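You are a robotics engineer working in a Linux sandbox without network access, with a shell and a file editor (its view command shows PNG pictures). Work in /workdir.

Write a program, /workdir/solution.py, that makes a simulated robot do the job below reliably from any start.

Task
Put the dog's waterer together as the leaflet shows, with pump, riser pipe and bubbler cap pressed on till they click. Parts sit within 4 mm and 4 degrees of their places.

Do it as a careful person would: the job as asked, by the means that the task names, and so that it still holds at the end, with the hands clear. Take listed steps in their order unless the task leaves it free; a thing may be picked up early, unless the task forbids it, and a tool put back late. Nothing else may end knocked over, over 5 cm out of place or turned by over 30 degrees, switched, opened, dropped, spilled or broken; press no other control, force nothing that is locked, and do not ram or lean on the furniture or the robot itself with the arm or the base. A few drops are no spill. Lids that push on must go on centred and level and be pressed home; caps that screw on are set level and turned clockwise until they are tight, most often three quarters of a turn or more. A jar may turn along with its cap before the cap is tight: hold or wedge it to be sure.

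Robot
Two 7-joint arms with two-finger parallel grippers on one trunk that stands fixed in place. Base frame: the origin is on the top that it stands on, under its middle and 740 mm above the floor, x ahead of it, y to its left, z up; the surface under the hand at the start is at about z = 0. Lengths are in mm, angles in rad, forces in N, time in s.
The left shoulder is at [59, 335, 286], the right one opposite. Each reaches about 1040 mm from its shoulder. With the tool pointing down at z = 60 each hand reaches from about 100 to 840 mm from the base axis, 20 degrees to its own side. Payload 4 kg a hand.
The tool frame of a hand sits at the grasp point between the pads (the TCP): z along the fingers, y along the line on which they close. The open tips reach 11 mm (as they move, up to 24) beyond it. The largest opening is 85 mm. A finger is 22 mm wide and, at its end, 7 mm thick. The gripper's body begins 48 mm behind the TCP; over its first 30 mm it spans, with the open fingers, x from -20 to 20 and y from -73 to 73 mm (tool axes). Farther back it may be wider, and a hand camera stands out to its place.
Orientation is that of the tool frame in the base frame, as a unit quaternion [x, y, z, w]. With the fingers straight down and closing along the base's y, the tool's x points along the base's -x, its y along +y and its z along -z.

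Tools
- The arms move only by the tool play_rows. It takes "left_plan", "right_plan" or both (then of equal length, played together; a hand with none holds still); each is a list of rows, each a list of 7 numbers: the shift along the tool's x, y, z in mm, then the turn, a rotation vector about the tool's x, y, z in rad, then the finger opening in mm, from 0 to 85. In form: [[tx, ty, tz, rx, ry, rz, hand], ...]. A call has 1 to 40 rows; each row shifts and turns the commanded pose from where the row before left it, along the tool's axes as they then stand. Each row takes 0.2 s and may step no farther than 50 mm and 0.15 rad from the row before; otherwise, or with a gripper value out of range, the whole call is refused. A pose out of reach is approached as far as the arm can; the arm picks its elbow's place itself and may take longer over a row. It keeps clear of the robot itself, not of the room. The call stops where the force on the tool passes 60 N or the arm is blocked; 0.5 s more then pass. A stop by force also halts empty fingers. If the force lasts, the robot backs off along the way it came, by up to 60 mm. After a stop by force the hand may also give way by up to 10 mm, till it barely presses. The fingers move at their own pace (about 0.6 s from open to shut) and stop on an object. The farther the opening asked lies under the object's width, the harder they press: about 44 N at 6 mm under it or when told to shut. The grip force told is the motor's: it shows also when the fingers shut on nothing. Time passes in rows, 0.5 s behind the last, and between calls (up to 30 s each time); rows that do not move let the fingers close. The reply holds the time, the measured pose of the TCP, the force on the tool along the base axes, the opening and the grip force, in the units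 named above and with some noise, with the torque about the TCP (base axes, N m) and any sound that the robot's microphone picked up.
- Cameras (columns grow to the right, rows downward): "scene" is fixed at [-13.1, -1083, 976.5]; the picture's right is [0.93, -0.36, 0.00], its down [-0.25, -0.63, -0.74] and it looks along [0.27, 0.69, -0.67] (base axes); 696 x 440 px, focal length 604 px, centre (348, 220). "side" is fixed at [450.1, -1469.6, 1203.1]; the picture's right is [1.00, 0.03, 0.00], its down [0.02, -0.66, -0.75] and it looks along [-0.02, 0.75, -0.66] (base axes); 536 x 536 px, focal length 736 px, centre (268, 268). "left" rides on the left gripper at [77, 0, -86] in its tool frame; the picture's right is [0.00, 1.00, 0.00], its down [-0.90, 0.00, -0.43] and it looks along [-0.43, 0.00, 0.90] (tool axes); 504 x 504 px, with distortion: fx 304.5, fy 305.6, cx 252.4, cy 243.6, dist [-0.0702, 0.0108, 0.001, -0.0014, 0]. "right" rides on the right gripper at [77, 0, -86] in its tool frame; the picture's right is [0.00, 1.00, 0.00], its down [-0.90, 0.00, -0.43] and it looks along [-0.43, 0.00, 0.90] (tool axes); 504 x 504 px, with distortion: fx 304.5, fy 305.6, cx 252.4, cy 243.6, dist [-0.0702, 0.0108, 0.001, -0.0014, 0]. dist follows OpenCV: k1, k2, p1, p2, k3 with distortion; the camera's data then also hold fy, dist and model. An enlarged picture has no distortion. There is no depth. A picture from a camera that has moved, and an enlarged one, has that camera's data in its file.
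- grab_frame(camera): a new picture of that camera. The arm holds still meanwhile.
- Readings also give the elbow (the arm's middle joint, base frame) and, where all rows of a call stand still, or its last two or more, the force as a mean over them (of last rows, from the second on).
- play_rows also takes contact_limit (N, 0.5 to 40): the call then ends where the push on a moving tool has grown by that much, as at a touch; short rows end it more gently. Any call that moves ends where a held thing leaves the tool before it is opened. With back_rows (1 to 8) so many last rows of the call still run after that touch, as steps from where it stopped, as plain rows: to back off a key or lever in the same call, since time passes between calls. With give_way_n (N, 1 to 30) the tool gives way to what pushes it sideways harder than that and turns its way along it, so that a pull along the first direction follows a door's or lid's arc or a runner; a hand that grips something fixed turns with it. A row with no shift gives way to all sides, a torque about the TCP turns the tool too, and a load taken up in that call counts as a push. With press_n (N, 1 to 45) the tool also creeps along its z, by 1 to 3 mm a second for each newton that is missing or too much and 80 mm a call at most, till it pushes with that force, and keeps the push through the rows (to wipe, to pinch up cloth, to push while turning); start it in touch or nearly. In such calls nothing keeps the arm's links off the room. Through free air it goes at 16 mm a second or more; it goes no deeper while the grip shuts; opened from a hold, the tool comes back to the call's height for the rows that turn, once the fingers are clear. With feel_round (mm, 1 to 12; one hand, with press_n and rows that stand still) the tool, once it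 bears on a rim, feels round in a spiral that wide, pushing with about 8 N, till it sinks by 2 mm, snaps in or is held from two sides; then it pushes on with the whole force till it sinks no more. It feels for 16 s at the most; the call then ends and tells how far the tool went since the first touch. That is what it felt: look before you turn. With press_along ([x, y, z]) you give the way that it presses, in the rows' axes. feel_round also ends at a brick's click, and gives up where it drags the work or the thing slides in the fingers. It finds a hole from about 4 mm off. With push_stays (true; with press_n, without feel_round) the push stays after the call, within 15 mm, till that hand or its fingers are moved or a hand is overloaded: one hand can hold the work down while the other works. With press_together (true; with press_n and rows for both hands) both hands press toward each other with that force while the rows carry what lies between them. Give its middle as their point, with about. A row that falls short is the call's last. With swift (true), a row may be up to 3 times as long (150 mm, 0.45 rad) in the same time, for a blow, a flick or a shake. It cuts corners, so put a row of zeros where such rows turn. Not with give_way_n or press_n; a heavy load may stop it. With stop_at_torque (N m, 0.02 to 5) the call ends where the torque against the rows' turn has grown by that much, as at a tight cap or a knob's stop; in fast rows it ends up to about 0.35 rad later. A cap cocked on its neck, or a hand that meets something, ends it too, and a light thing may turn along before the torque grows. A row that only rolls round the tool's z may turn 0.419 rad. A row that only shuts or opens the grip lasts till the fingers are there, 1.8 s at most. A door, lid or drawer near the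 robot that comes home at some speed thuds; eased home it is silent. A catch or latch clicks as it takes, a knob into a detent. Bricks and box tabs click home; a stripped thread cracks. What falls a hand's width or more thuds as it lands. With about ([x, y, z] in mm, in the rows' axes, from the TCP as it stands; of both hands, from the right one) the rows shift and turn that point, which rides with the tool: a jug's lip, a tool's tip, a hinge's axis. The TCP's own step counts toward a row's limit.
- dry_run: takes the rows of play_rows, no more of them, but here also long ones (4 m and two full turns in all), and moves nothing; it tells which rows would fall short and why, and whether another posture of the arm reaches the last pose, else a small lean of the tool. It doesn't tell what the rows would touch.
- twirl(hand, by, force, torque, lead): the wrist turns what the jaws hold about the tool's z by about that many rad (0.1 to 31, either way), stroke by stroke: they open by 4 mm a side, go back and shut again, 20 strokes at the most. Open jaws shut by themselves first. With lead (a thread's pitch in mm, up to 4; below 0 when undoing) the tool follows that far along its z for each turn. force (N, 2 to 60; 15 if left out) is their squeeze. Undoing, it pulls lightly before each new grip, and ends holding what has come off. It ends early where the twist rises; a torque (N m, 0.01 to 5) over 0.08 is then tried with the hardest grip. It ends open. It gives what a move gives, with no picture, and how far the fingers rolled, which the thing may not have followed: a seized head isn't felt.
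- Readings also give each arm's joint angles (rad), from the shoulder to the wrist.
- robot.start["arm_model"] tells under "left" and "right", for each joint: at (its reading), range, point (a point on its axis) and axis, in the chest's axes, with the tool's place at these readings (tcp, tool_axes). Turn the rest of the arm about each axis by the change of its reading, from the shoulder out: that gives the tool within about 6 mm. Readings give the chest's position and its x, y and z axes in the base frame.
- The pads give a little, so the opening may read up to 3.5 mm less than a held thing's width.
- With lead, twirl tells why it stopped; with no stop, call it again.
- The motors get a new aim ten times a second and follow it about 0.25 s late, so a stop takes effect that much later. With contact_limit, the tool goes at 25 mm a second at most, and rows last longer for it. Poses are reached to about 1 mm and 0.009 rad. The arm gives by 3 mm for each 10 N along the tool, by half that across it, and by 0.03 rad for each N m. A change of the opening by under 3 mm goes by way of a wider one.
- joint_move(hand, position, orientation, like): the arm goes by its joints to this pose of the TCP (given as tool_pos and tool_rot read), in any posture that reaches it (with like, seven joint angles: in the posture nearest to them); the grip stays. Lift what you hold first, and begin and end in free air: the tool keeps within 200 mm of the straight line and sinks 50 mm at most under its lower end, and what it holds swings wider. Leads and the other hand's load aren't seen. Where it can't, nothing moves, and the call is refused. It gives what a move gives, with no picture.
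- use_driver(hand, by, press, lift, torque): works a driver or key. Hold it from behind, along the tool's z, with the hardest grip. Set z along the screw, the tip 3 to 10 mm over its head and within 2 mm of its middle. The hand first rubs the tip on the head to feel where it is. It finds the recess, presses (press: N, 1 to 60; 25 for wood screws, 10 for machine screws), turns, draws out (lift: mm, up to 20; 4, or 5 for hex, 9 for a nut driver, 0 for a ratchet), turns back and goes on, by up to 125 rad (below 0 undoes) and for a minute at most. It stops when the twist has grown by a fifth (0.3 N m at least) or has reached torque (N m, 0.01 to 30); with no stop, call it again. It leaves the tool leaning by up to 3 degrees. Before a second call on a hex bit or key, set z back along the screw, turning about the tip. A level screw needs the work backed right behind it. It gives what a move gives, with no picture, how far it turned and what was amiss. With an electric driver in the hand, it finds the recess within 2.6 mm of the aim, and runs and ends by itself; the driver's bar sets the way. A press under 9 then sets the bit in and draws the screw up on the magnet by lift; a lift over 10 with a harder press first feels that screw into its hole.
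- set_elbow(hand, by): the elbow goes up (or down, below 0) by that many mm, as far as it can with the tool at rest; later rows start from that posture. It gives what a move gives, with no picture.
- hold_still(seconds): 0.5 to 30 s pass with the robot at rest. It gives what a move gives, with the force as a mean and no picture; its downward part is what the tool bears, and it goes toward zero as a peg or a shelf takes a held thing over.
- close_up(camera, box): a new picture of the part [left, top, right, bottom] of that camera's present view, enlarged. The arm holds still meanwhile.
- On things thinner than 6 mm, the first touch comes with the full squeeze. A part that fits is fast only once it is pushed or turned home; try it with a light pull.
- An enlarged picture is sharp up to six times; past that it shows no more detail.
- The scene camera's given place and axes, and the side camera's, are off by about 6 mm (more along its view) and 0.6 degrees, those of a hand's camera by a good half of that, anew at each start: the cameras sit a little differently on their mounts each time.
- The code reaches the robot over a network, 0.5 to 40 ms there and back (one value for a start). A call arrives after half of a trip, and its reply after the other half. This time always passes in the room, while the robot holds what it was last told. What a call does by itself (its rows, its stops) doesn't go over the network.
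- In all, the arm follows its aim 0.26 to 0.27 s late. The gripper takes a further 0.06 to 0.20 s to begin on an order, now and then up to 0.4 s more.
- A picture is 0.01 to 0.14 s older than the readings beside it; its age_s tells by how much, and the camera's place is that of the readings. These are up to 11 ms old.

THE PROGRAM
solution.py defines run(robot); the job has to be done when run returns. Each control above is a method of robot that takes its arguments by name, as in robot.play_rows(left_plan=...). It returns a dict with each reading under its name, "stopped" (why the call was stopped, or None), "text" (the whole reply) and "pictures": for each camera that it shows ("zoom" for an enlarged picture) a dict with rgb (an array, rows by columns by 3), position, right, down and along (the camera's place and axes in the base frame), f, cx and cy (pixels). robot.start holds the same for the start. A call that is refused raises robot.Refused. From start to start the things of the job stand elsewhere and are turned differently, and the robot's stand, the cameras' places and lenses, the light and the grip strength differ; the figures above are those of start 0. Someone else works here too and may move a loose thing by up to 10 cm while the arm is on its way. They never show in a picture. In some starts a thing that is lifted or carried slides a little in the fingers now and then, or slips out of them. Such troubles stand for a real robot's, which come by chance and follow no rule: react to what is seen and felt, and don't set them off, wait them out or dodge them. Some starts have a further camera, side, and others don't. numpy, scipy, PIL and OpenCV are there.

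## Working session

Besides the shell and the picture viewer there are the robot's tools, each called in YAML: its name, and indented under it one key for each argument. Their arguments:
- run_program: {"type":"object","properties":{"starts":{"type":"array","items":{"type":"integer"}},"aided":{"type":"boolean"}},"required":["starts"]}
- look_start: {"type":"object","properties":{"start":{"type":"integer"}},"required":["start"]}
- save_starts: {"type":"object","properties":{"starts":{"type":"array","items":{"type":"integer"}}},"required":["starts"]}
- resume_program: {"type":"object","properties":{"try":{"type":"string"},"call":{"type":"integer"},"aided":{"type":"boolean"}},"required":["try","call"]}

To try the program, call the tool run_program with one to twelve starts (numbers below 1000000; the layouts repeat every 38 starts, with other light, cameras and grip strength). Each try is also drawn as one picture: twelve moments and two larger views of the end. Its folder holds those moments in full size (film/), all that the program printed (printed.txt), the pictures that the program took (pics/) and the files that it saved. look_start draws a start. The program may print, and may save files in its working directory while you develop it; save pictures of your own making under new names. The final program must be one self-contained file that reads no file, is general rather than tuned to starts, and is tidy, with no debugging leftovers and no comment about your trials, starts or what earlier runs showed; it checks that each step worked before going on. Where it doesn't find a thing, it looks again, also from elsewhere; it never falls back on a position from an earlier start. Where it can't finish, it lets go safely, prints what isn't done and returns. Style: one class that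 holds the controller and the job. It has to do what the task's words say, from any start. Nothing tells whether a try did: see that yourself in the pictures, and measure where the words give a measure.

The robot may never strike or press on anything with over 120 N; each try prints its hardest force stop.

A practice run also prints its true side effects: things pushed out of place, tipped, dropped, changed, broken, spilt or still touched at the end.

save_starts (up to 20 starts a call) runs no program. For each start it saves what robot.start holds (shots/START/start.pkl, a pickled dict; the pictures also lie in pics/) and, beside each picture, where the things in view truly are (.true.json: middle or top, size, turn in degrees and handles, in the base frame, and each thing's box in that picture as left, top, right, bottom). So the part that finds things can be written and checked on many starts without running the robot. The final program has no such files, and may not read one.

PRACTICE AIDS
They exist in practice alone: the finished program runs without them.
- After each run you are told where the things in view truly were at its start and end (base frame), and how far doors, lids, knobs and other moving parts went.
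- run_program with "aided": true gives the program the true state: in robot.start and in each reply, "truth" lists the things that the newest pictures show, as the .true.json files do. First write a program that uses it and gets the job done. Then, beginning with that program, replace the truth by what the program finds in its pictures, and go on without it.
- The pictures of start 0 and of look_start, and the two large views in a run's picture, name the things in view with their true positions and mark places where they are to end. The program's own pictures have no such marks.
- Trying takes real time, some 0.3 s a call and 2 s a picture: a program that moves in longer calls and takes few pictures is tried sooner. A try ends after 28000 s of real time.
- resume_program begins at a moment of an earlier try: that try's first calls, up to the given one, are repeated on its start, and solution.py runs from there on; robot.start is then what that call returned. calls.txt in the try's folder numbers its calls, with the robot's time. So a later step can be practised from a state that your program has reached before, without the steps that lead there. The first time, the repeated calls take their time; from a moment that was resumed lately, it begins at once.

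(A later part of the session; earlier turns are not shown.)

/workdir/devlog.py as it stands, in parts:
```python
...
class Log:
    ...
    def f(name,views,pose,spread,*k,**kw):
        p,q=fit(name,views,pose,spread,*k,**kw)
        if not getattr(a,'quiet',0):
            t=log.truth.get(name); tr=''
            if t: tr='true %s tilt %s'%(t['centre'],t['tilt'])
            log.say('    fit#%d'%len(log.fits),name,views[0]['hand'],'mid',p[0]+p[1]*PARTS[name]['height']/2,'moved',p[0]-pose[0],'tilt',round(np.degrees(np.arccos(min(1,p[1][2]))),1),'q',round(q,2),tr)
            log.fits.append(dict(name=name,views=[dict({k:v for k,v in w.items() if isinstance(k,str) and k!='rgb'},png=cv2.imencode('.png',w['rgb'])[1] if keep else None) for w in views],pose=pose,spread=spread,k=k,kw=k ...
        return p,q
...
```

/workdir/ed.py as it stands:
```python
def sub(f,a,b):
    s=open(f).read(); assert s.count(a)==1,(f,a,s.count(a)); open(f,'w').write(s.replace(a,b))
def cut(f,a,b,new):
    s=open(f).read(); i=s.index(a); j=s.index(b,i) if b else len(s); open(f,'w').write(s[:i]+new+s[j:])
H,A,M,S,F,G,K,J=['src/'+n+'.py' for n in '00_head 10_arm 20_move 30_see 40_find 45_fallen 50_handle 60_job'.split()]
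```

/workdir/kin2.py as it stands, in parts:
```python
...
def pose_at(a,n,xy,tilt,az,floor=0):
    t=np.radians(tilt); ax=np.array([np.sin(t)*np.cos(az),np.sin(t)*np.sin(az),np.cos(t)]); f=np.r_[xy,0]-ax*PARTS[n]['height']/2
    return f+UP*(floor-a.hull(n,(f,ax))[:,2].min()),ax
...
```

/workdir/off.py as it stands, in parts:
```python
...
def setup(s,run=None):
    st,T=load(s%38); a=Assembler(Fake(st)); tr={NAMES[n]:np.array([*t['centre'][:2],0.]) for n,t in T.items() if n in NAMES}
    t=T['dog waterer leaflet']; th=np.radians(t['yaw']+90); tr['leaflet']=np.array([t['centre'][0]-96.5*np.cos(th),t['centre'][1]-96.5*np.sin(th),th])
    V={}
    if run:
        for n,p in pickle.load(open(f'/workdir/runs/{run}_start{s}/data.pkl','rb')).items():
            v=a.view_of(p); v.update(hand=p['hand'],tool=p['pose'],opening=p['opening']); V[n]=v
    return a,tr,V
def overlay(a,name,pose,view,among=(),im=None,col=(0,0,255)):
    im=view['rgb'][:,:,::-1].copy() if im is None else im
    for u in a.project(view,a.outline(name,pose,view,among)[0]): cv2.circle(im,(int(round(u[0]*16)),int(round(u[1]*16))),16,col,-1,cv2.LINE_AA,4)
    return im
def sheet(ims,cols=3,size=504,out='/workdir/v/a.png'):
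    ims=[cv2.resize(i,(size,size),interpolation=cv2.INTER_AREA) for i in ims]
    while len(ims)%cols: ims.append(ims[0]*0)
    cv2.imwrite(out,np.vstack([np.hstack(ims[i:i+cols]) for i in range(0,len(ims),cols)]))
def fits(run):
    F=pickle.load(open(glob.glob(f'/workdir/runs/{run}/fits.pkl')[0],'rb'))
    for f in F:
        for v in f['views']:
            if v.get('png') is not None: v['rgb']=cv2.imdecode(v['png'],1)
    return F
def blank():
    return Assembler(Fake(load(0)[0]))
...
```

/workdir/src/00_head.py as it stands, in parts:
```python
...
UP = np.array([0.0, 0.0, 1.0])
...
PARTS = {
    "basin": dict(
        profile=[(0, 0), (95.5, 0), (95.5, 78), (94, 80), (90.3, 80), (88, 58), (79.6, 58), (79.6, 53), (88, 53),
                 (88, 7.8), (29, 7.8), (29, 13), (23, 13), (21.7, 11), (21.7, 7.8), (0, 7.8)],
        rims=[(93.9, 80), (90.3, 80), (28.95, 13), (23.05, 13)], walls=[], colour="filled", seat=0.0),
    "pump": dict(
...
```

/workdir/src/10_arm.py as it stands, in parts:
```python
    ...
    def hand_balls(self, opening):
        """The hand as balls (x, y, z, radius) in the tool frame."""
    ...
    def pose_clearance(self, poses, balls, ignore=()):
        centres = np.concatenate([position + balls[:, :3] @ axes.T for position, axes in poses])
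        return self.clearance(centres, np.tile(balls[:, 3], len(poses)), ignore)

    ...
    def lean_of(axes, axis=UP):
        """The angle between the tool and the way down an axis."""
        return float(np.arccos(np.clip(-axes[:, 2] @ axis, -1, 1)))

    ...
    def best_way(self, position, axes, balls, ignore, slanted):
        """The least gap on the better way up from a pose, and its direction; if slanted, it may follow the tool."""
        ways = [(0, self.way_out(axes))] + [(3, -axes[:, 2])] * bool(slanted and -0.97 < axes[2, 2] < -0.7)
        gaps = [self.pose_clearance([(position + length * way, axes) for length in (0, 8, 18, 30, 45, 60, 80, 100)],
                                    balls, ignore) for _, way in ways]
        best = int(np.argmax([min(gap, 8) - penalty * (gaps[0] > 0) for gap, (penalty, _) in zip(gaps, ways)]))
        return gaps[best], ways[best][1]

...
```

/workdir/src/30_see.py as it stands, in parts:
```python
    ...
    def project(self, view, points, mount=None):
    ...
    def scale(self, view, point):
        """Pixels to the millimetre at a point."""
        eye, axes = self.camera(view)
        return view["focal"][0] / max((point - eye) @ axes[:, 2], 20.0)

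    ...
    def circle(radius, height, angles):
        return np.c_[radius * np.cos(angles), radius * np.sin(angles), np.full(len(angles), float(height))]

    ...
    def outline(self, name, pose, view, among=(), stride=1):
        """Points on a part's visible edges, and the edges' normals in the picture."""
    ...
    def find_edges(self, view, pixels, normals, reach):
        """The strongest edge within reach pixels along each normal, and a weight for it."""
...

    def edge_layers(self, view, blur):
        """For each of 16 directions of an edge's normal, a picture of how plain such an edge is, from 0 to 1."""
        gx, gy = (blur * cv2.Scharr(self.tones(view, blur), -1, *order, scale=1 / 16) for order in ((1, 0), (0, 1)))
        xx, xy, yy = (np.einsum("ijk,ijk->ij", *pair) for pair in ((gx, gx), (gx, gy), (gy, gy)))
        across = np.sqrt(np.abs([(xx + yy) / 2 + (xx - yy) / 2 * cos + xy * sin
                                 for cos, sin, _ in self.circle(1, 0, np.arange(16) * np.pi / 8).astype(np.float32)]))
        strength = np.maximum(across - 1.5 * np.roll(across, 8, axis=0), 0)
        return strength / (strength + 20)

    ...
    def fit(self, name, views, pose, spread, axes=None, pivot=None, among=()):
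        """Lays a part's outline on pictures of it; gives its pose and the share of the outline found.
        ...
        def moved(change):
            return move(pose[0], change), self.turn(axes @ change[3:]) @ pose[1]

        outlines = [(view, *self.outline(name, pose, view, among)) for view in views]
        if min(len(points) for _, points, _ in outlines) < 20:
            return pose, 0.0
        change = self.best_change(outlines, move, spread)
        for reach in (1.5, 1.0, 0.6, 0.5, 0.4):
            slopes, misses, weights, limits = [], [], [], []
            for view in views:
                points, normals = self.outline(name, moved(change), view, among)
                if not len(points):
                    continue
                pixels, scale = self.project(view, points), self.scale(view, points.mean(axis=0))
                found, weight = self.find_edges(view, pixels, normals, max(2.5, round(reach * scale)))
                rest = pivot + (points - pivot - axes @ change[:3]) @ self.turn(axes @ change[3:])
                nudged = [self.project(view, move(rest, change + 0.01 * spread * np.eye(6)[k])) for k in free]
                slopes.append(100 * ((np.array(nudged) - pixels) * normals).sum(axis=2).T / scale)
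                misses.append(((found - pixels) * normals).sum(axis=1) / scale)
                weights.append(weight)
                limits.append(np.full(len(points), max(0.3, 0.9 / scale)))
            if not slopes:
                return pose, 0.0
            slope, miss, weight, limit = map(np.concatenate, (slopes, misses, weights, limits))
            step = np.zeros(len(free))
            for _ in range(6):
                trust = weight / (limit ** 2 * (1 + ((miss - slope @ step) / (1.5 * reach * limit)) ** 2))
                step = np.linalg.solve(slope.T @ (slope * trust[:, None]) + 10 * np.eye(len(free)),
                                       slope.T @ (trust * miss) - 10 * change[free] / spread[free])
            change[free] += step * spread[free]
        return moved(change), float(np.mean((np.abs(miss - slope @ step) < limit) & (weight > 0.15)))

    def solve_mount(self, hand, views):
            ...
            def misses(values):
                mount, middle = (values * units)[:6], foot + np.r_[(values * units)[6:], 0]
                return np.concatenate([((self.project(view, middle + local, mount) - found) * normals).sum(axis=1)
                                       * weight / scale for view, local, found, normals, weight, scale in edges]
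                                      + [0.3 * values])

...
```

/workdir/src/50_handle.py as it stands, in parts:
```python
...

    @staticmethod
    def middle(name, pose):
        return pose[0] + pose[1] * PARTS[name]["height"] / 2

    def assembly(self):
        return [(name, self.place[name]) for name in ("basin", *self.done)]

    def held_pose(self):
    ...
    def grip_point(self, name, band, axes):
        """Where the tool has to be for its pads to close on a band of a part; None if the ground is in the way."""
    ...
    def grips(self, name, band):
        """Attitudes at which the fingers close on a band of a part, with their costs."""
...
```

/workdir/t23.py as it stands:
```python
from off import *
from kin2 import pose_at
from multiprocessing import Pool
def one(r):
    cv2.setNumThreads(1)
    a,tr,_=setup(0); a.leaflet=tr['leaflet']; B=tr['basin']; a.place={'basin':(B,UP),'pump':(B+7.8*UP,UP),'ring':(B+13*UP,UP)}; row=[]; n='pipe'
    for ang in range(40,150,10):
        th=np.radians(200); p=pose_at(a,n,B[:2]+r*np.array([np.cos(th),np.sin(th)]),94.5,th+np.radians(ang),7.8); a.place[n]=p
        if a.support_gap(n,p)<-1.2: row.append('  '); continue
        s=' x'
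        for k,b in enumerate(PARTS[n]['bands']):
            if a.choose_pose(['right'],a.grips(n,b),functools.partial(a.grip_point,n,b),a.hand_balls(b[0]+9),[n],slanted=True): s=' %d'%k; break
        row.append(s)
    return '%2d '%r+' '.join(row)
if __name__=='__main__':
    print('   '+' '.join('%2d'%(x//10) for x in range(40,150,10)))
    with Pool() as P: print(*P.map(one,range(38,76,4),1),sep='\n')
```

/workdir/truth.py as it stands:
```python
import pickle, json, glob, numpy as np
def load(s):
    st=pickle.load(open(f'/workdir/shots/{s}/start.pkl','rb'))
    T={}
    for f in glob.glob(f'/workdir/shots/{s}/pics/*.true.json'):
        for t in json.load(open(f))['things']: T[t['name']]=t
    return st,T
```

```bash
cd /workdir && export OMP_NUM_THREADS=1 OPENBLAS_NUM_THREADS=1; grep -n "fit#\|identify\|=====\|PRINT" runs/028_start110/log.txt | cut -c1-170 | head -60; python - <<'E'
from off import *
F=fits('028_start110'); print(len(F))
E
```

```text
30:===== pump
33:    fit#0 pump right mid [ 488.01 -246.17   21.  ] moved [ 0.2  -0.54  0.  ] tilt 0.0 q 0.9 true [487.0, -246.0, 21.0] tilt 0
36:    fit#1 pump right mid [ 488.15 -246.22   21.  ] moved [ 0.14 -0.05  0.  ] tilt 0.0 q 0.89 true [487.0, -246.0, 21.0] tilt 0
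44:    fit#2 pump right mid [361.37 -79.29 115.3 ] moved [-0.14  1.06 -0.41] tilt 0.3 q 0.83 true [361.0, -80.0, 116.0] tilt 0
45:    fit#3 basin right mid [361.1  -80.35  40.  ] moved [ 0.17 -0.05  0.  ] tilt 0.0 q 0.89 true [360.0, -80.0, 40.0] tilt 0
61:    fit#4 pump right mid [360.75 -80.24  28.81] moved [ 0.07 -0.09  0.01] tilt 0.0 q 0.9 true [360.0, -80.0, 29.0] tilt 0
62:===== ring
65:    fit#5 ring right mid [ 465.19 -570.48   12.  ] moved [-0.96  0.54  0.  ] tilt 0.0 q 0.98 true [465.0, -570.0, 12.0] tilt 0
66:    fit#6 ring right mid [ 465.21 -570.43   12.  ] moved [-0.94  0.6   0.  ] tilt 180.0 q 0.49 true [465.0, -570.0, 12.0] tilt 0
69:    fit#7 ring right mid [ 465.13 -570.95   12.  ] moved [-0.06 -0.47  0.  ] tilt 0.0 q 0.95 true [465.0, -570.0, 12.0] tilt 0
70:    fit#8 ring right mid [ 465.11 -570.98   12.  ] moved [-0.07 -0.5   0.  ] tilt 180.0 q 0.49 true [465.0, -570.0, 12.0] tilt 0
76:    fit#9 ring right mid [359.48 -82.38 107.49] moved [ 0.71 -0.05 -0.12] tilt 0.5 q 0.97 true [359.0, -82.0, 107.0] tilt 1
77:    fit#10 basin right mid [361.   -80.54  40.  ] moved [ 0.07 -0.24  0.  ] tilt 0.0 q 0.88 true [360.0, -80.0, 40.0] tilt 0
87:    fit#11 ring right mid [360.14 -80.39  25.12] moved [-0.07  0.    0.12] tilt 0.0 q 0.96 true [359.0, -80.0, 25.0] tilt 0
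88:===== pipe
91:    fit#12 pipe right mid [ 507.64 -339.14   38.  ] moved [ 0.74 -0.8   0.  ] tilt 0.0 q 0.97 true [507.0, -339.0, 38.0] tilt 0
94:    fit#13 pipe right mid [ 507.55 -339.31   38.  ] moved [-0.09 -0.17  0.  ] tilt 0.0 q 0.99 true [507.0, -339.0, 38.0] tilt 0
102:PRINT The pipe: INJECTED 0.91.
114:    identify pipe 0.88 (array([ 382.12, -103.47,   42.67]), array([-0.58,  0.39,  0.72]))
115:PRINT   pipe found ([382, -103, 43], 44) true ([381, -103, 43], 44) calls 120 135
118:    fit#14 pipe right mid [ 382.38 -103.28   42.67] moved [0.27 0.19 0.  ] tilt 44.3 q 0.98 true [381.0, -103.0, 43.0] tilt 44
121:    fit#15 pipe right mid [ 382.18 -103.2    42.67] moved [-0.2   0.07  0.  ] tilt 44.3 q 0.99 true [381.0, -103.0, 43.0] tilt 44
125:    fit#16 pipe right mid [ 382.82 -103.03  131.03] moved [ 0.67 -0.2   0.14] tilt 44.7 q 0.86 true [382.0, -103.0, 131.0] tilt 45
136:    fit#17 pipe left mid [210.96  80.42  38.  ] moved [1.15 0.64 0.  ] tilt 0.0 q 0.47 true [210.0, 80.0, 38.0] tilt 0
137:PRINT The pipe: it is not where it was seen.
148:    identify pipe 0.42 (array([210.6 ,  80.42,  39.45]), array([0., 0., 1.]))
155:    identify pipe 0.39 (array([ 67.37, -19.33,  23.34]), array([ 0.86, -0.  , -0.51]))
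162:    identify pipe 0.34 (array([383.62, -15.47,  63.35]), array([-0.45, -0.87,  0.22]))
171:    identify pipe 0.13 (array([256.56, -43.2 ,  99.53]), array([-0.18, -0.04,  0.98]))
177:    identify pipe 0.25 (array([229.67, -38.92,  16.07]), array([-0.91,  0.26, -0.32]))
184:    identify pipe 0.29 (array([421.95,   0.98,  49.82]), array([ 0.18, -0.88, -0.44]))
192:    identify pipe 0.4 (array([210.5 ,  80.19,  39.11]), array([-0., -0.,  1.]))
198:    identify pipe 0.42 (array([210.7 ,  80.76,  39.62]), array([0., 0., 1.]))
204:    identify pipe 0.3 (array([294.1 ,  82.35,  10.51]), array([-0.85, -0.53, -0.09]))
214:    identify pipe 0.42 (array([210.63,  80.41,  39.44]), array([-0., -0.,  1.]))
220:    identify pipe 0.13 (array([162.18,  66.77,  14.61]), array([-0.98, -0.18, -0.02]))
226:    identify pipe 0.32 (array([354.8 , 159.92,  20.94]), array([ 0.96, -0.26, -0.13]))
234:    identify pipe 0.23 (array([292.63, 207.37,  24.95]), array([-0.86,  0.48,  0.17]))
240:    identify pipe 0.37 (array([332.24,  57.41,  28.77]), array([-0.64, -0.75,  0.17]))
247:    identify pipe 0.41 (array([317.91, -52.88,  80.36]), array([ 0.83, -0.51, -0.21]))
256:    identify pipe 0.03 (array([110.01, 219.95,  38.82]), array([-0.21, -0.23,  0.95]))
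263:    identify pipe 0.25 (array([307.73, -40.32,  48.2 ]), array([ 0.79, -0.6 , -0.11]))
270:    identify pipe 0.03 (array([158.7 , 199.16,  17.06]), array([ 0.41, -0.9 , -0.16]))
279:    identify pipe 0.29 (array([367.41, -56.02,  43.92]), array([ 0.87,  0.11, -0.47]))
280:    fit#18 pipe right mid [360.64 -80.24  76.22] moved [-0.08  0.01  0.02] tilt 0.0 q 0.11 true [210.0, 80.0, 38.0] tilt 0
281:    fit#19 pipe right mid [362.21 -80.3   76.18] moved [ 0.04 -0.03 -0.02] tilt 0.0 q 0.15 true [210.0, 80.0, 38.0] tilt 0
282:    fit#20 pipe right mid [361.36 -78.99  76.18] moved [-0.06  0.05 -0.02] tilt 0.1 q 0.11 true [210.0, 80.0, 38.0] tilt 0
283:    fit#21 pipe right mid [360.03 -78.95  76.31] moved [-0.03  0.04  0.11] tilt 0.1 q 0.1 true [210.0, 80.0, 38.0] tilt 0
284:    fit#22 pipe right mid [359.21 -80.34  76.2 ] moved [-0.11 -0.05  0.  ] tilt 0.1 q 0.12 true [210.0, 80.0, 38.0] tilt 0
285:    fit#23 pipe right mid [359.99 -81.37  76.29] moved [-0.06  0.05  0.09] tilt 0.1 q 0.14 true [210.0, 80.0, 38.0] tilt 0
286:    fit#24 pipe right mid [361.56 -81.54  76.18] moved [ 0.07 -0.05 -0.02] tilt 0.1 q 0.14 true [210.0, 80.0, 38.0] tilt 0
293:    identify pipe 0.31 (array([-19.83,  57.28,  19.8 ]), array([ 0.93,  0.  , -0.37]))
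300:    identify pipe 0.38 (array([305.51, -93.34,  59.83]), array([ 0.96,  0.08, -0.26]))
308:    identify pipe 0.28 (array([  6.96, -36.54,  37.77]), array([0.53, 0.22, 0.82]))
314:    identify pipe 0.31 (array([417.85, -61.26,  48.04]), array([-0.96, -0.28, -0.04]))
315:    fit#25 pipe right mid [360.71 -80.19  76.24] moved [-0.05  0.03  0.04] tilt 0.0 q 0.09 true [210.0, 80.0, 38.0] tilt 0
316:    fit#26 pipe right mid [362.24 -80.26  76.16] moved [ 0.05 -0.01 -0.04] tilt 0.0 q 0.1 true [210.0, 80.0, 38.0] tilt 0
317:    fit#27 pipe right mid [361.46 -78.97  76.18] moved [-0.01  0.04 -0.02] tilt 0.0 q 0.1 true [210.0, 80.0, 38.0] tilt 0
318:    fit#28 pipe right mid [360.05 -79.07  76.27] moved [-0.02 -0.02  0.07] tilt 0.0 q 0.12 true [210.0, 80.0, 38.0] tilt 0
319:    fit#29 pipe right mid [359.31 -80.27  76.27] moved [-0.04 -0.01  0.07] tilt 0.0 q 0.09 true [210.0, 80.0, 38.0] tilt 0
39
```

```bash
cd /workdir && export OMP_NUM_THREADS=1 OPENBLAS_NUM_THREADS=1; python - <<'E'
from off import *
F=fits('028_start110'); a=blank(); f=F[17]; a.mount=f['mount']; v=f['views'][0]
raw=v['rgb'][:,:,::-1].copy()
print(v['rgb'].shape, np.percentile(v['rgb'].reshape(-1,3),[5,50,95,99],axis=0))
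sat=(v['rgb'].min(axis=2)>=245).astype(np.uint8)*255
sheet([raw,overlay(a,'pipe',f['result'],v,f['kw'].get('among',())),cv2.cvtColor(sat,cv2.COLOR_GRAY2BGR)],3,504)
c=a.project(v,f['result'][0]+UP*50).astype(int); print(v['rgb'][c[1]-3:c[1]+3,c[0]-3:c[0]+3].reshape(-1,3)[:12])
E
```

```text
(504, 504, 3) [[251. 226. 170.]
 [255. 254. 201.]
 [255. 255. 252.]
 [255. 255. 255.]]
[[254 254 254]
 [255 255 255]
 [254 254 254]
 [255 255 255]
 [253 253 253]
 [255 255 255]
 [255 255 255]
 [255 255 255]
 [254 254 255]
 [254 255 255]
 [254 254 254]
 [255 255 255]]
```

View /workdir/v/a.png

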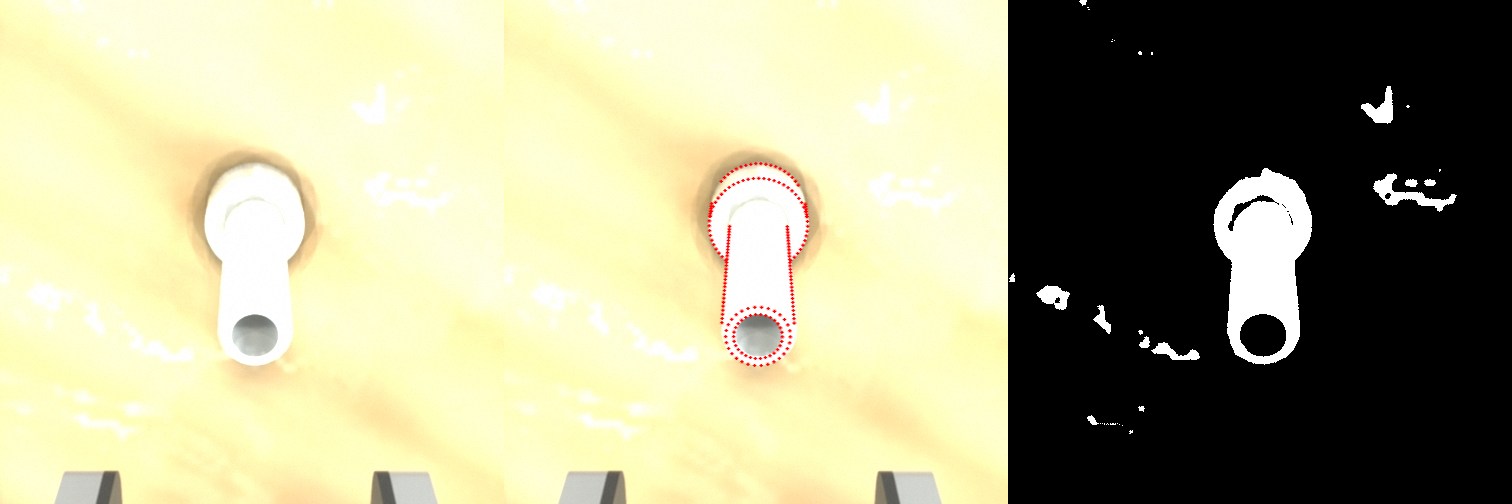

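```bash
cd /workdir && export OMP_NUM_THREADS=1 OPENBLAS_NUM_THREADS=1; cat > t24.py <<'E'
from off import *
import sys
def dbg(run,i,k=0,crop=None):
    F=fits(run); a=blank(); f=F[i]; a.mount=f['mount']; v=f['views'][k]
    pts,nr=a.outline(f['name'],f['result'],v,f['kw'].get('among',())); px=a.project(v,pts); sc=a.scale(v,pts.mean(0))
    fo,w=a.find_edges(v,px,nr,max(2.5,round(.4*sc))); miss=((fo-px)*nr).sum(1)/sc
    print(sc,len(pts),np.mean(w>.15),np.mean(np.abs(miss)<.3)); print(miss[w>.15].round(1))
    im=cv2.resize(v['rgb'][:,:,::-1],None,fx=3,fy=3,interpolation=cv2.INTER_CUBIC)
    for u,m,ww in zip(px,miss,w): cv2.circle(im,tuple(np.round(3*u+1).astype(int).tolist()),3,(0,160,0) if abs(m)<.3 and ww>.15 else (0,0,255) if ww>.15 else (255,0,0),-1)
    c=(3*px.mean(0)).astype(int); return im[max(c[1]-360,0):c[1]+360,max(c[0]-360,0):c[0]+360]
if __name__=='__main__': sheet([dbg(sys.argv[1],int(i)) for i in sys.argv[2:]],2,720)
E
python t24.py 028_start110 17 12
```

```text
4.551701909291028 196 0.6785714285714286 0.6428571428571429
[ 0.2  0.1 -0.  -0.   0.1  0.1  0.  -0.1 -0.1 -0.1 -0.  -0.1 -0.  -0.  -0.  -0.  -0.1 -0.1 -0.  -0.3 -0.2 -0.2 -0.2 -0.1 -0.2 -0.2 -0.3 -0.3 -0.3 -0.3 -0.4 -0.5 -0.4 -0.5 -0.6 -0.4 -0.4 -0.4 -0.4 -0.3 -0.3 -0.2 -0.2
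 -0.2 -0.2 -0.1 -0.1 -0.1 -0.1 -0.1 -0.2  0.6  0.5  0.4  0.4  0.3  0.2  0.2  0.2  0.1  0.  -0.  -0.  -0.  -0.   0.   0.   0.2  0.2  0.3  0.4  0.4  0.6  0.1  0.1 -0.  -0.  -0.1 -0.1 -0.3 -0.5 -0.4 -0.3 -0.4 -0.1  0.
 -0.   0.1 -0.   0.1 -0.1  0.3 -0.2  0.3 -0.2  0.3 -0.3 -0.  -0.   0.4 -0.1  0.4 -0.1  0.4 -0.1  0.4 -0.1  0.4 -0.   0.4 -0.   0.4 -0.1  0.4 -0.1  0.4 -0.   0.5 -0.   0.4 -0.1  0.5  0.   0.5  0.1  0.5  0.   0.5 -0.
  0.5 -0.   0.5  0.1]
4.569979599483794 195 0.9897435897435898 0.9743589743589743
[ 0.   0.1 -0.1 -0.   0.1  0.   0.1  0.1 -0.  -0.   0.1  0.1  0.1  0.1  0.1  0.   0.1  0.1  0.1 -0.  -0.  -0.  -0.  -0.1 -0.  -0.  -0.  -0.1 -0.1 -0.1 -0.  -0.  -0.  -0.  -0.  -0.1 -0.  -0.1 -0.2 -0.4  0.  -0.  -0.
 -0.   0.   0.   0.1  0.   0.1  0.   0.1  0.   0.1  0.1  0.   0.1 -0.   0.  -0.  -0.1 -0.1 -0.1 -0.1 -0.   0.   0.1  0.1  0.1  0.1  0.2  0.2  0.1  0.1  0.1  0.2  0.2  0.1  0.1  0.1  0.1  0.1  0.   0.  -0.  -0.  -0.
 -0.  -0.  -0.  -0.  -0.  -0.  -0.   0.1  0.2  0.2 -0.4 -0.2  0.1 -0.   0.1  0.1  0.1  0.1 -0.  -0.1 -0.3 -0.5  0.1  0.1  0.1  0.   0.   0.1  0.  -0.1 -0.1 -0.   0.   0.   0.   0.1  0.1 -0.1  0.2 -0.1  0.2 -0.1  0.1
 -0.   0.1  0.1  0.   0.1 -0.  -0.2  0.1 -0.1  0.  -0.1  0.1 -0.1  0.1 -0.1  0.  -0.   0.  -0.   0.1 -0.1  0.  -0.1  0.  -0.1  0.  -0.2 -0.  -0.2  0.   0.1 -0.2  0.1 -0.   0.  -0.   0.  -0.   0.  -0.   0.   0.  -0.
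 -0.  -0.  -0.  -0.  -0.1 -0.  -0.  -0.  -0.   0.  -0.   0.  -0.  -0.  -0.1  0.  -0.   0.  -0.  -0.  -0.1]
```

View /workdir/v/a.png

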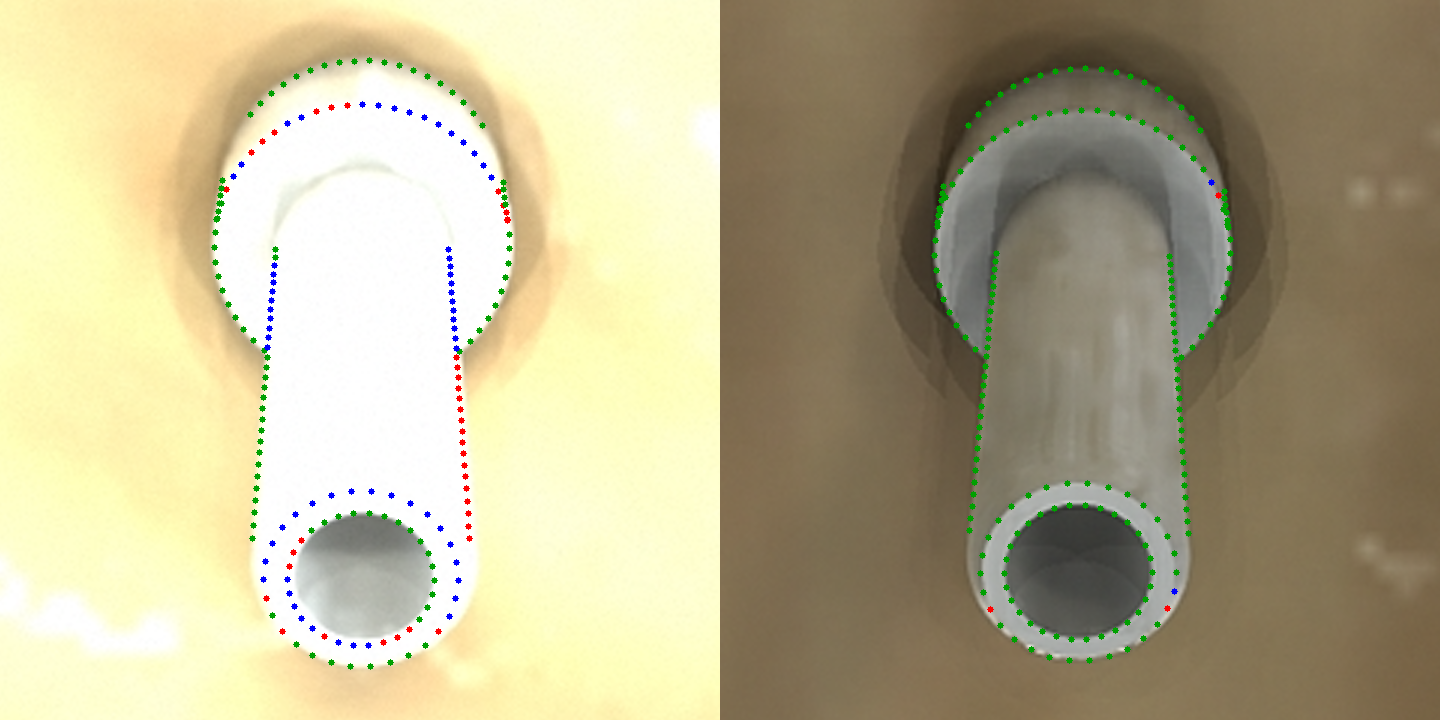

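```bash
cd /workdir && export OMP_NUM_THREADS=1 OPENBLAS_NUM_THREADS=1; python - <<'E'
from ed import *
sub(S,"""            slopes, misses, weights, limits = [], [], [], []
""","""            sights = []
""")
sub(S,"""                slopes.append(100 * ((np.array(nudged) - pixels) * normals).sum(axis=2).T / scale)
                misses.append(((found - pixels) * normals).sum(axis=1) / scale)
                weights.append(weight)
                limits.append(np.full(len(points), max(0.3, 0.9 / scale)))
            if not slopes:
                return pose, 0.0
            slope, miss, weight, limit = map(np.concatenate, (slopes, misses, weights, limits))
""","""                slope = 100 * ((np.array(nudged) - pixels) * normals).sum(axis=2).T / scale
                miss, glare = ((found - pixels) * normals).sum(axis=1) / scale, self.in_glare(view, pixels)
                sights.append((slope, miss, weight, glare, max(0.3, 0.9 / scale) * (1 + 0.7 * glare)))
            if not sights:
                return pose, 0.0
            slope, miss, weight, glare, limit = map(np.concatenate, zip(*sights))
""")
sub(S,"""        return moved(change), float(np.mean((np.abs(miss - slope @ step) < limit) & (weight > 0.15)))
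""","""        hits = (np.abs(miss - slope @ step) < limit) & (weight > 0.15)
        return moved(change), float(hits.sum() / max((hits | ~glare).sum(), 0.65 * len(hits)))
""")
sub(S,'''    def edge_layers(self''','''    @staticmethod
    def in_glare(view, pixels):
        """Which pixels are burnt out, so that an edge there is shifted or does not show at all."""
        columns, rows = np.round(pixels).astype(int).T
        return view["rgb"][rows, columns].min(axis=1) > 244

    def edge_layers(self''')
E
python - <<'E'
from off import *
F=fits('028_start110'); a=blank()
for i in (12,17):
    f=F[i]; a.mount=f['mount']; p,q=a.fit(f['name'],f['views'],f['pose'],f['spread'],*f['k'],**f['kw']); print(p,q,f['result'])
E
python t23.py
```

```text
(array([ 507.64, -339.14,    0.  ]), array([0., 0., 1.])) 0.9743589743589743 (array([ 507.64, -339.14,    0.  ]), array([0., 0., 1.]))
(array([210.97,  80.42,   0.  ]), array([0., 0., 1.])) 0.9733124018838304 (array([210.96,  80.42,   0.  ]), array([0., 0., 1.]))Traceback (most recent call last):
  File "/workdir/t23.py", line 2, in <module>
    from kin2 import pose_at
  File "/workdir/kin2.py", line 47, in <module>
    MODE=sys.argv[1]
         ~~~~~~~~^^^
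IndexError: list index out of range
```

```bash
cd /workdir && export OMP_NUM_THREADS=1 OPENBLAS_NUM_THREADS=1; time python t23.py x; cat kin2.py; grep -h "identify pipe 0.[6-9]" runs/02*/log.txt | cut -c1-120 | head -40
```

```text
    4  5  6  7  8  9 10 11 12 13 14
38              x  3  x  x         
42           x  x  3  x  x  x      
46           x  x  x  x  x  2  2   
50        x  x  x  x  x  x  2  2   
54     x  x  x  x  x  x  x  x      
58        x  x  x  x  x  x         
62           x  x  x  x            
66              x  x               
70  x                              
74  x  x                           
from kin import *
from multiprocessing import Pool
import io,contextlib
REST={'pump':[(45,0),(120,90),(181,142)],'pipe':[(22,0),(181,94.5)],'cap':[(35,0),(85,55),(181,180)],'ring':[(65,0),(115,90),(181,180)]}
def pose_at(a,n,xy,tilt,az,floor=0):
    t=np.radians(tilt); ax=np.array([np.sin(t)*np.cos(az),np.sin(t)*np.sin(az),np.cos(t)]); f=np.r_[xy,0]-ax*PARTS[n]['height']/2
    return f+UP*(floor-a.hull(n,(f,ax))[:,2].min()),ax
def one(i):
    cv2.setNumThreads(1); rng=np.random.default_rng(i); sn=i%38; a,k,tr=make(sn); n=['pump','pipe','cap','pipe','pump','cap','ring'][i%7]
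    for name, (foot, _) in a.place.items(): a.walls = np.maximum(a.walls, foot[:2] + PARTS[name]["radius"] + [45, 10])
    for o in ORDER[:ORDER.index(n)]: a.done.append(o); a.place[o]=(tr['basin']+UP*PARTS[o]['seat'],UP); a.sounds+=['snap']*PARTS[o]['clicks']
    for h in SIDE: k.put(h,PARKS[h],a.attitude(SIDE[h]*np.pi/2)); k.st[h+'_joint angles']=a.posture(h,PARKS[h],a.attitude(SIDE[h]*np.pi/2))
    a.state=k.st; inb=MODE=='basin'
    for _ in range(999):
        tilt=rng.choice({'pump':[90,90,90,142] if not inb else [0,90],'pipe':[94.5] if not inb else [0,94.5,94.5],'cap':[180,180,55],'ring':[90] if not inb else [0]}[n]); az=rng.uniform(0,6.28)
        f=rng.choice([0,0,rng.uniform()]); xy=(tr[n]*(1-f)+tr['basin']*f)[:2]+rng.normal(0,45,2); floor=0
        if inb: xy=tr['basin'][:2]+rng.uniform(-75,75,2); floor=7.8 if n!='cap' else 79.5
        p=pose_at(a,n,xy,tilt,az,floor); H=a.hull(n,p)
        if a.clearance(H,np.zeros(len(H)),[n])>(-.6 if inb else 0) and (not inb or np.hypot(*(xy-tr['basin'][:2]))<75) and a.support_gap(n,p)>-1.2: break
    a.place[n]=p; hist=[tilt]; leans=[]
    def recover(n):
        if dragged:
            dragged.pop()
            if leans.count(9999)>3: raise RuntimeError('drags')
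            return
        f,ax=a.place[n]; t=np.degrees(np.arccos(ax[2])); hist.append(round(t))
        if len(hist)>5 or out.getvalue(): raise RuntimeError('giving up')
        a.place[n]=pose_at(a,n,a.middle(n,(f,ax))[:2],next(r for l,r in REST[n] if t<l),np.arctan2(ax[1],ax[0]))
    a.recover=recover; t=time.time(); out=io.StringIO(); ok=True
    sf=a.set_fingers; band=[0]; pk=a.pick; dc=a.drag_clear; dragged=[]
    def pick(n,b,**kw): band[0]=PARTS[n]['bands'].index(b); return pk(n,b,**kw)
    def drag(n):
        dc(n); m=a.middle(n,a.place[n]); leans.append(9999); dragged.append(1)
        sh=max(a.circle(24,0,HEADINGS),key=lambda s:a.clearance(np.array([m+s+30*UP]),np.zeros(1),[n]))
        for _ in range(12):
            q=(a.place[n][0]+sh/24,a.place[n][1])
            if a.support_gap(n,q)>-1.3: a.place[n]=q
    a.pick=pick; a.drag_clear=drag
    def set_fingers(h,o):
        if a.held and o<a.held['width']: leans.append(round(np.degrees(a.lean_of(a.pose(h)[1])))+1000*band[0])
        sf(h,o)
    a.set_fingers=set_fingers
    with contextlib.redirect_stdout(out):
        try: a.install(n)
        except RuntimeError as e: ok=False
    return ok,f"{i} {n} {xy.round().tolist()} r{np.hypot(*(xy-tr['basin'][:2])):.0f} {np.array(hist).tolist()} leans {leans} worst {k.worst[:2]} {k.bad[:1]} {out.getvalue()[:60].strip()} {time.time()-t:.0f}s",k.worst[0]<0 or len(hist)>3 or max(leans+[0])>999
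MODE=sys.argv[1]
if __name__=='__main__':
    n=m=0
    with Pool() as P:
        for ok,s,odd in P.imap(one,range(int(sys.argv[2]),int(sys.argv[3]))):
            n+=ok; m+=1
            if not ok or odd or m<3: print(ok,s,flush=True)
    print(n,m)
    identify pipe 0.9 (array([200.02,  -0.07,   9.  ]), array([ 0.32,  0.95, -0.07]))
    identify pipe 0.77 (array([ 450.26, -285.49,   16.17]), array([ 0.5 , -0.82, -0.26]))
    identify pipe 0.87 (array([ 432.46, -324.53,   16.  ]), array([ 0.96, -0.12, -0.26]))
    identify pipe 0.9 (array([ 284.41, -185.45,    8.72]), array([-0.98,  0.17, -0.07]))
    identify pipe 0.88 (array([ 284.52, -185.68,    9.49]), array([-0.98,  0.17, -0.07]))
    identify pipe 0.87 (array([ 284.36, -185.74,    9.46]), array([-0.98,  0.17, -0.08]))
    identify pipe 0.9 (array([ 284.42, -185.86,    8.98]), array([-0.98,  0.17, -0.07]))
    identify pipe 0.9 (array([ 284.49, -185.62,    8.98]), array([-0.98,  0.17, -0.07]))
    identify pipe 0.9 (array([ 284.46, -185.55,    8.61]), array([-0.98,  0.17, -0.07]))
    identify pipe 0.88 (array([ 284.62, -185.56,    9.24]), array([-0.98,  0.17, -0.07]))
    identify pipe 0.88 (array([ 284.53, -185.72,    9.33]), array([-0.98,  0.17, -0.07]))
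    identify pipe 0.91 (array([ 284.4 , -185.94,    9.43]), array([-0.98,  0.17, -0.07]))
    identify pipe 0.87 (array([ 284.68, -185.62,    8.93]), array([-0.98,  0.17, -0.08]))
    identify pipe 0.91 (array([ 284.46, -185.63,    9.23]), array([-0.98,  0.17, -0.07]))
    identify pipe 0.91 (array([ 284.43, -185.79,    8.92]), array([-0.98,  0.17, -0.07]))
    identify pipe 0.82 (array([470.03, -94.88,  38.58]), array([0., 0., 1.]))
    identify pipe 0.94 (array([ 443.81, -178.88,    8.78]), array([ 0.98,  0.17, -0.07]))
    identify pipe 0.88 (array([ 489.66, -369.19,   37.79]), array([0., 0., 1.]))
    identify pipe 0.92 (array([ 482.94, -329.56,   38.05]), array([0., 0., 1.]))
    identify pipe 0.86 (array([ 345.76, -285.99,    9.15]), array([-0.46, -0.89, -0.07]))
    identify pipe 0.92 (array([ 396.02, -201.08,    9.51]), array([ 0.57, -0.82, -0.07]))
    identify pipe 0.89 (array([ 369.47, -239.88,    9.25]), array([ 0.4 ,  0.91, -0.07]))
    identify pipe 0.89 (array([ 369.32, -239.78,    9.15]), array([ 0.4 ,  0.91, -0.07]))
    identify pipe 0.73 (array([ 369.26, -240.08,    9.32]), array([ 0.4 ,  0.91, -0.09]))
    identify pipe 0.86 (array([ 369.47, -239.76,    9.67]), array([ 0.4 ,  0.91, -0.08]))
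    identify pipe 0.89 (array([ 369.33, -240.13,   10.2 ]), array([ 0.4 ,  0.91, -0.08]))
    identify pipe 0.89 (array([ 362.58, -238.34,    8.79]), array([ 0.31,  0.95, -0.07]))
    identify pipe 0.83 (array([ 358.62, -237.43,    9.64]), array([ 0.24,  0.97, -0.07]))
    identify pipe 0.89 (array([ 451.59, -480.35,    9.42]), array([ 0.69,  0.72, -0.07]))
    identify pipe 0.86 (array([ 360.24, -257.71,    9.24]), array([-0.68,  0.73, -0.07]))
    identify pipe 0.92 (array([ 461.74, -449.85,    9.82]), array([ 0.35,  0.93, -0.08]))
    identify pipe 0.85 (array([ 359.55, -256.75,    9.43]), array([-0.69,  0.72, -0.07]))
    identify pipe 0.93 (array([ 462.73, -450.6 ,    8.87]), array([ 0.43,  0.9 , -0.06]))
    identify pipe 0.77 (array([170.35,  81.55,  37.99]), array([-0., -0.,  1.]))
    identify pipe 0.73 (array([ 393.67, -181.07,   45.78]), array([ 0., -0.,  1.]))
    identify pipe 0.79 (array([ 349.85, -145.19,   17.73]), array([-0.85,  0.52, -0.07]))
    identify pipe 0.76 (array([ 358.92, -150.51,   19.18]), array([-0.82,  0.56, -0.07]))
    identify pipe 0.83 (array([ 349.46, -166.46,   17.22]), array([-0.78,  0.62, -0.07]))
    identify pipe 0.87 (array([ 349.51, -166.44,   17.3 ]), array([-0.78,  0.62, -0.07]))
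    identify pipe 0.91 (array([ 349.51, -166.63,   17.7 ]), array([-0.78,  0.62, -0.07]))
real	0m49.439s
user	1m31.371s
sys	0m0.300s
```

```bash
cd /workdir && export OMP_NUM_THREADS=1 OPENBLAS_NUM_THREADS=1; cat > t25.py <<'E'
from off import *
import sys; sys.argv+=['x']
from kin2 import pose_at
a,tr,_=setup(0); a.leaflet=tr['leaflet']; B=tr['basin']; a.place={'basin':(B,UP),'pump':(B+7.8*UP,UP),'ring':(B+13*UP,UP)}; n='pipe'
for r,ang in ((42,80),(50,90),(58,90),(58,70),(58,110),(66,90)):
    th=np.radians(200); p=pose_at(a,n,B[:2]+r*np.array([np.cos(th),np.sin(th)]),94.5,th+np.radians(ang),7.8); a.place[n]=p
    for k,b in enumerate(PARTS[n]['bands']):
        balls=a.hand_balls(b[0]+9); R=[]
        for c,ax in a.grips(n,b):
            pos=a.grip_point(n,b,ax)
            if pos is None: continue
            g0=a.pose_clearance([(pos,ax)],balls,[n])
            R.append((g0,pos,ax))
        R.sort(key=lambda x:-x[0]); R=[(a.best_way(pos,ax,balls,[n],True)[0],g,pos,ax) for g,pos,ax in R[:12]]
        gw,g,pos,ax=max(R,key=lambda x:x[0])
        gs=[a.pose_clearance([(pos,ax)],balls[i:i+1],[n]) for i in range(len(balls))]; o=np.argsort(gs)[:2]
        print(r,ang,k,'way %.1f at %.1f lean %.0f roll %.2f'%(gw,g,np.degrees(a.lean_of(ax)),ax[2,1]),[(balls[i].round().tolist(),round(gs[i],1)) for i in o])
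E
python t25.py
```

```text
42 80 0 way -6.2 at -6.2 lean 4 roll 0.00 [([0.0, -24.0, -26.0, 18.0], -6.2), ([6.0, 16.0, 6.0, 6.0], -5.2)]
42 80 1 way -6.4 at -6.4 lean 16 roll 0.00 [([0.0, -24.0, -26.0, 18.0], -6.4), ([0.0, -54.0, -62.0, 19.0], -3.2)]
42 80 2 way -9.5 at -9.5 lean 16 roll 0.00 [([-6.0, 16.0, 18.0, 6.0], -9.5), ([-6.0, 16.0, 6.0, 6.0], -9.0)]
42 80 3 way -2.0 at -2.0 lean 44 roll 0.00 [([0.0, -56.0, -39.0, 18.0], -2.0), ([-40.0, 0.0, -100.0, 22.0], 0.5)]
50 90 0 way -3.0 at -2.8 lean 11 roll 0.17 [([0.0, 24.0, -26.0, 18.0], -2.8), ([-6.0, -16.0, 6.0, 6.0], -1.8)]
50 90 1 way -13.0 at -13.0 lean 16 roll 0.00 [([0.0, -24.0, -26.0, 18.0], -13.0), ([0.0, -54.0, -62.0, 19.0], -0.6)]
50 90 2 way -3.0 at -2.8 lean 11 roll 0.17 [([0.0, 24.0, -26.0, 18.0], -2.8), ([6.0, -16.0, 6.0, 6.0], -1.8)]
50 90 3 way 3.0 at 3.0 lean 44 roll 0.00 [([0.0, -56.0, -39.0, 18.0], 3.0), ([0.0, 56.0, -39.0, 18.0], 3.0)]
58 90 0 way -7.0 at -7.0 lean 11 roll 0.17 [([0.0, 24.0, -26.0, 18.0], -7.0), ([-6.0, -16.0, 18.0, 6.0], 3.8)]
58 90 1 way -14.8 at -14.8 lean 12 roll 0.00 [([0.0, -24.0, -26.0, 18.0], -14.8), ([0.0, -26.0, -66.0, 21.0], 0.4)]
58 90 2 way -6.0 at -6.0 lean 16 roll 0.17 [([0.0, 24.0, -26.0, 18.0], -6.0), ([6.0, -16.0, -6.0, 6.0], 3.8)]
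58 90 3 way 0.0 at 0.0 lean 44 roll 0.00 [([0.0, -56.0, -39.0, 18.0], 0.0), ([0.0, 56.0, -39.0, 18.0], 0.0)]
58 70 0 way -7.5 at -7.5 lean 11 roll 0.17 [([0.0, 24.0, -26.0, 18.0], -7.5), ([6.0, 16.0, -6.0, 6.0], 1.4)]
58 70 1 way -10.8 at -10.8 lean 24 roll 0.00 [([0.0, -24.0, -26.0, 18.0], -10.8), ([0.0, 24.0, -26.0, 18.0], -10.4)]
58 70 2 way -4.2 at -4.2 lean 16 roll 0.17 [([0.0, 24.0, -26.0, 18.0], -4.2), ([-6.0, -16.0, -6.0, 6.0], 1.5)]
58 70 3 way -12.5 at -12.5 lean 20 roll 0.00 [([0.0, 56.0, -39.0, 18.0], -12.5), ([0.0, -26.0, -66.0, 21.0], -12.2)]
58 110 0 way -4.5 at -4.5 lean 11 roll 0.17 [([0.0, 24.0, -26.0, 18.0], -4.5), ([6.0, -16.0, -6.0, 6.0], 0.7)]
58 110 1 way -14.7 at -14.7 lean 12 roll 0.00 [([0.0, -24.0, -26.0, 18.0], -14.7), ([0.0, -26.0, -66.0, 21.0], 1.0)]
58 110 2 way -5.6 at -5.6 lean 19 roll 0.17 [([0.0, 24.0, -26.0, 18.0], -5.6), ([-6.0, 16.0, -6.0, 6.0], 3.2)]
58 110 3 way -12.5 at -12.5 lean 20 roll 0.00 [([0.0, -56.0, -39.0, 18.0], -12.5), ([0.0, 26.0, -66.0, 21.0], -12.2)]
66 90 0 way -11.5 at -11.5 lean 11 roll 0.17 [([0.0, 24.0, -26.0, 18.0], -11.5), ([6.0, 16.0, 18.0, 6.0], -0.5)]
66 90 1 way -9.2 at -9.2 lean 32 roll 0.00 [([0.0, -24.0, -26.0, 18.0], -9.2), ([-6.0, -16.0, 6.0, 6.0], -8.8)]
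66 90 2 way -10.8 at -10.8 lean 19 roll 0.17 [([0.0, 24.0, -26.0, 18.0], -10.8), ([-6.0, 16.0, -6.0, 6.0], -1.6)]
66 90 3 way -3.8 at -3.8 lean 44 roll 0.00 [([0.0, -56.0, -39.0, 18.0], -3.8), ([0.0, 56.0, -39.0, 18.0], -3.8)]
```

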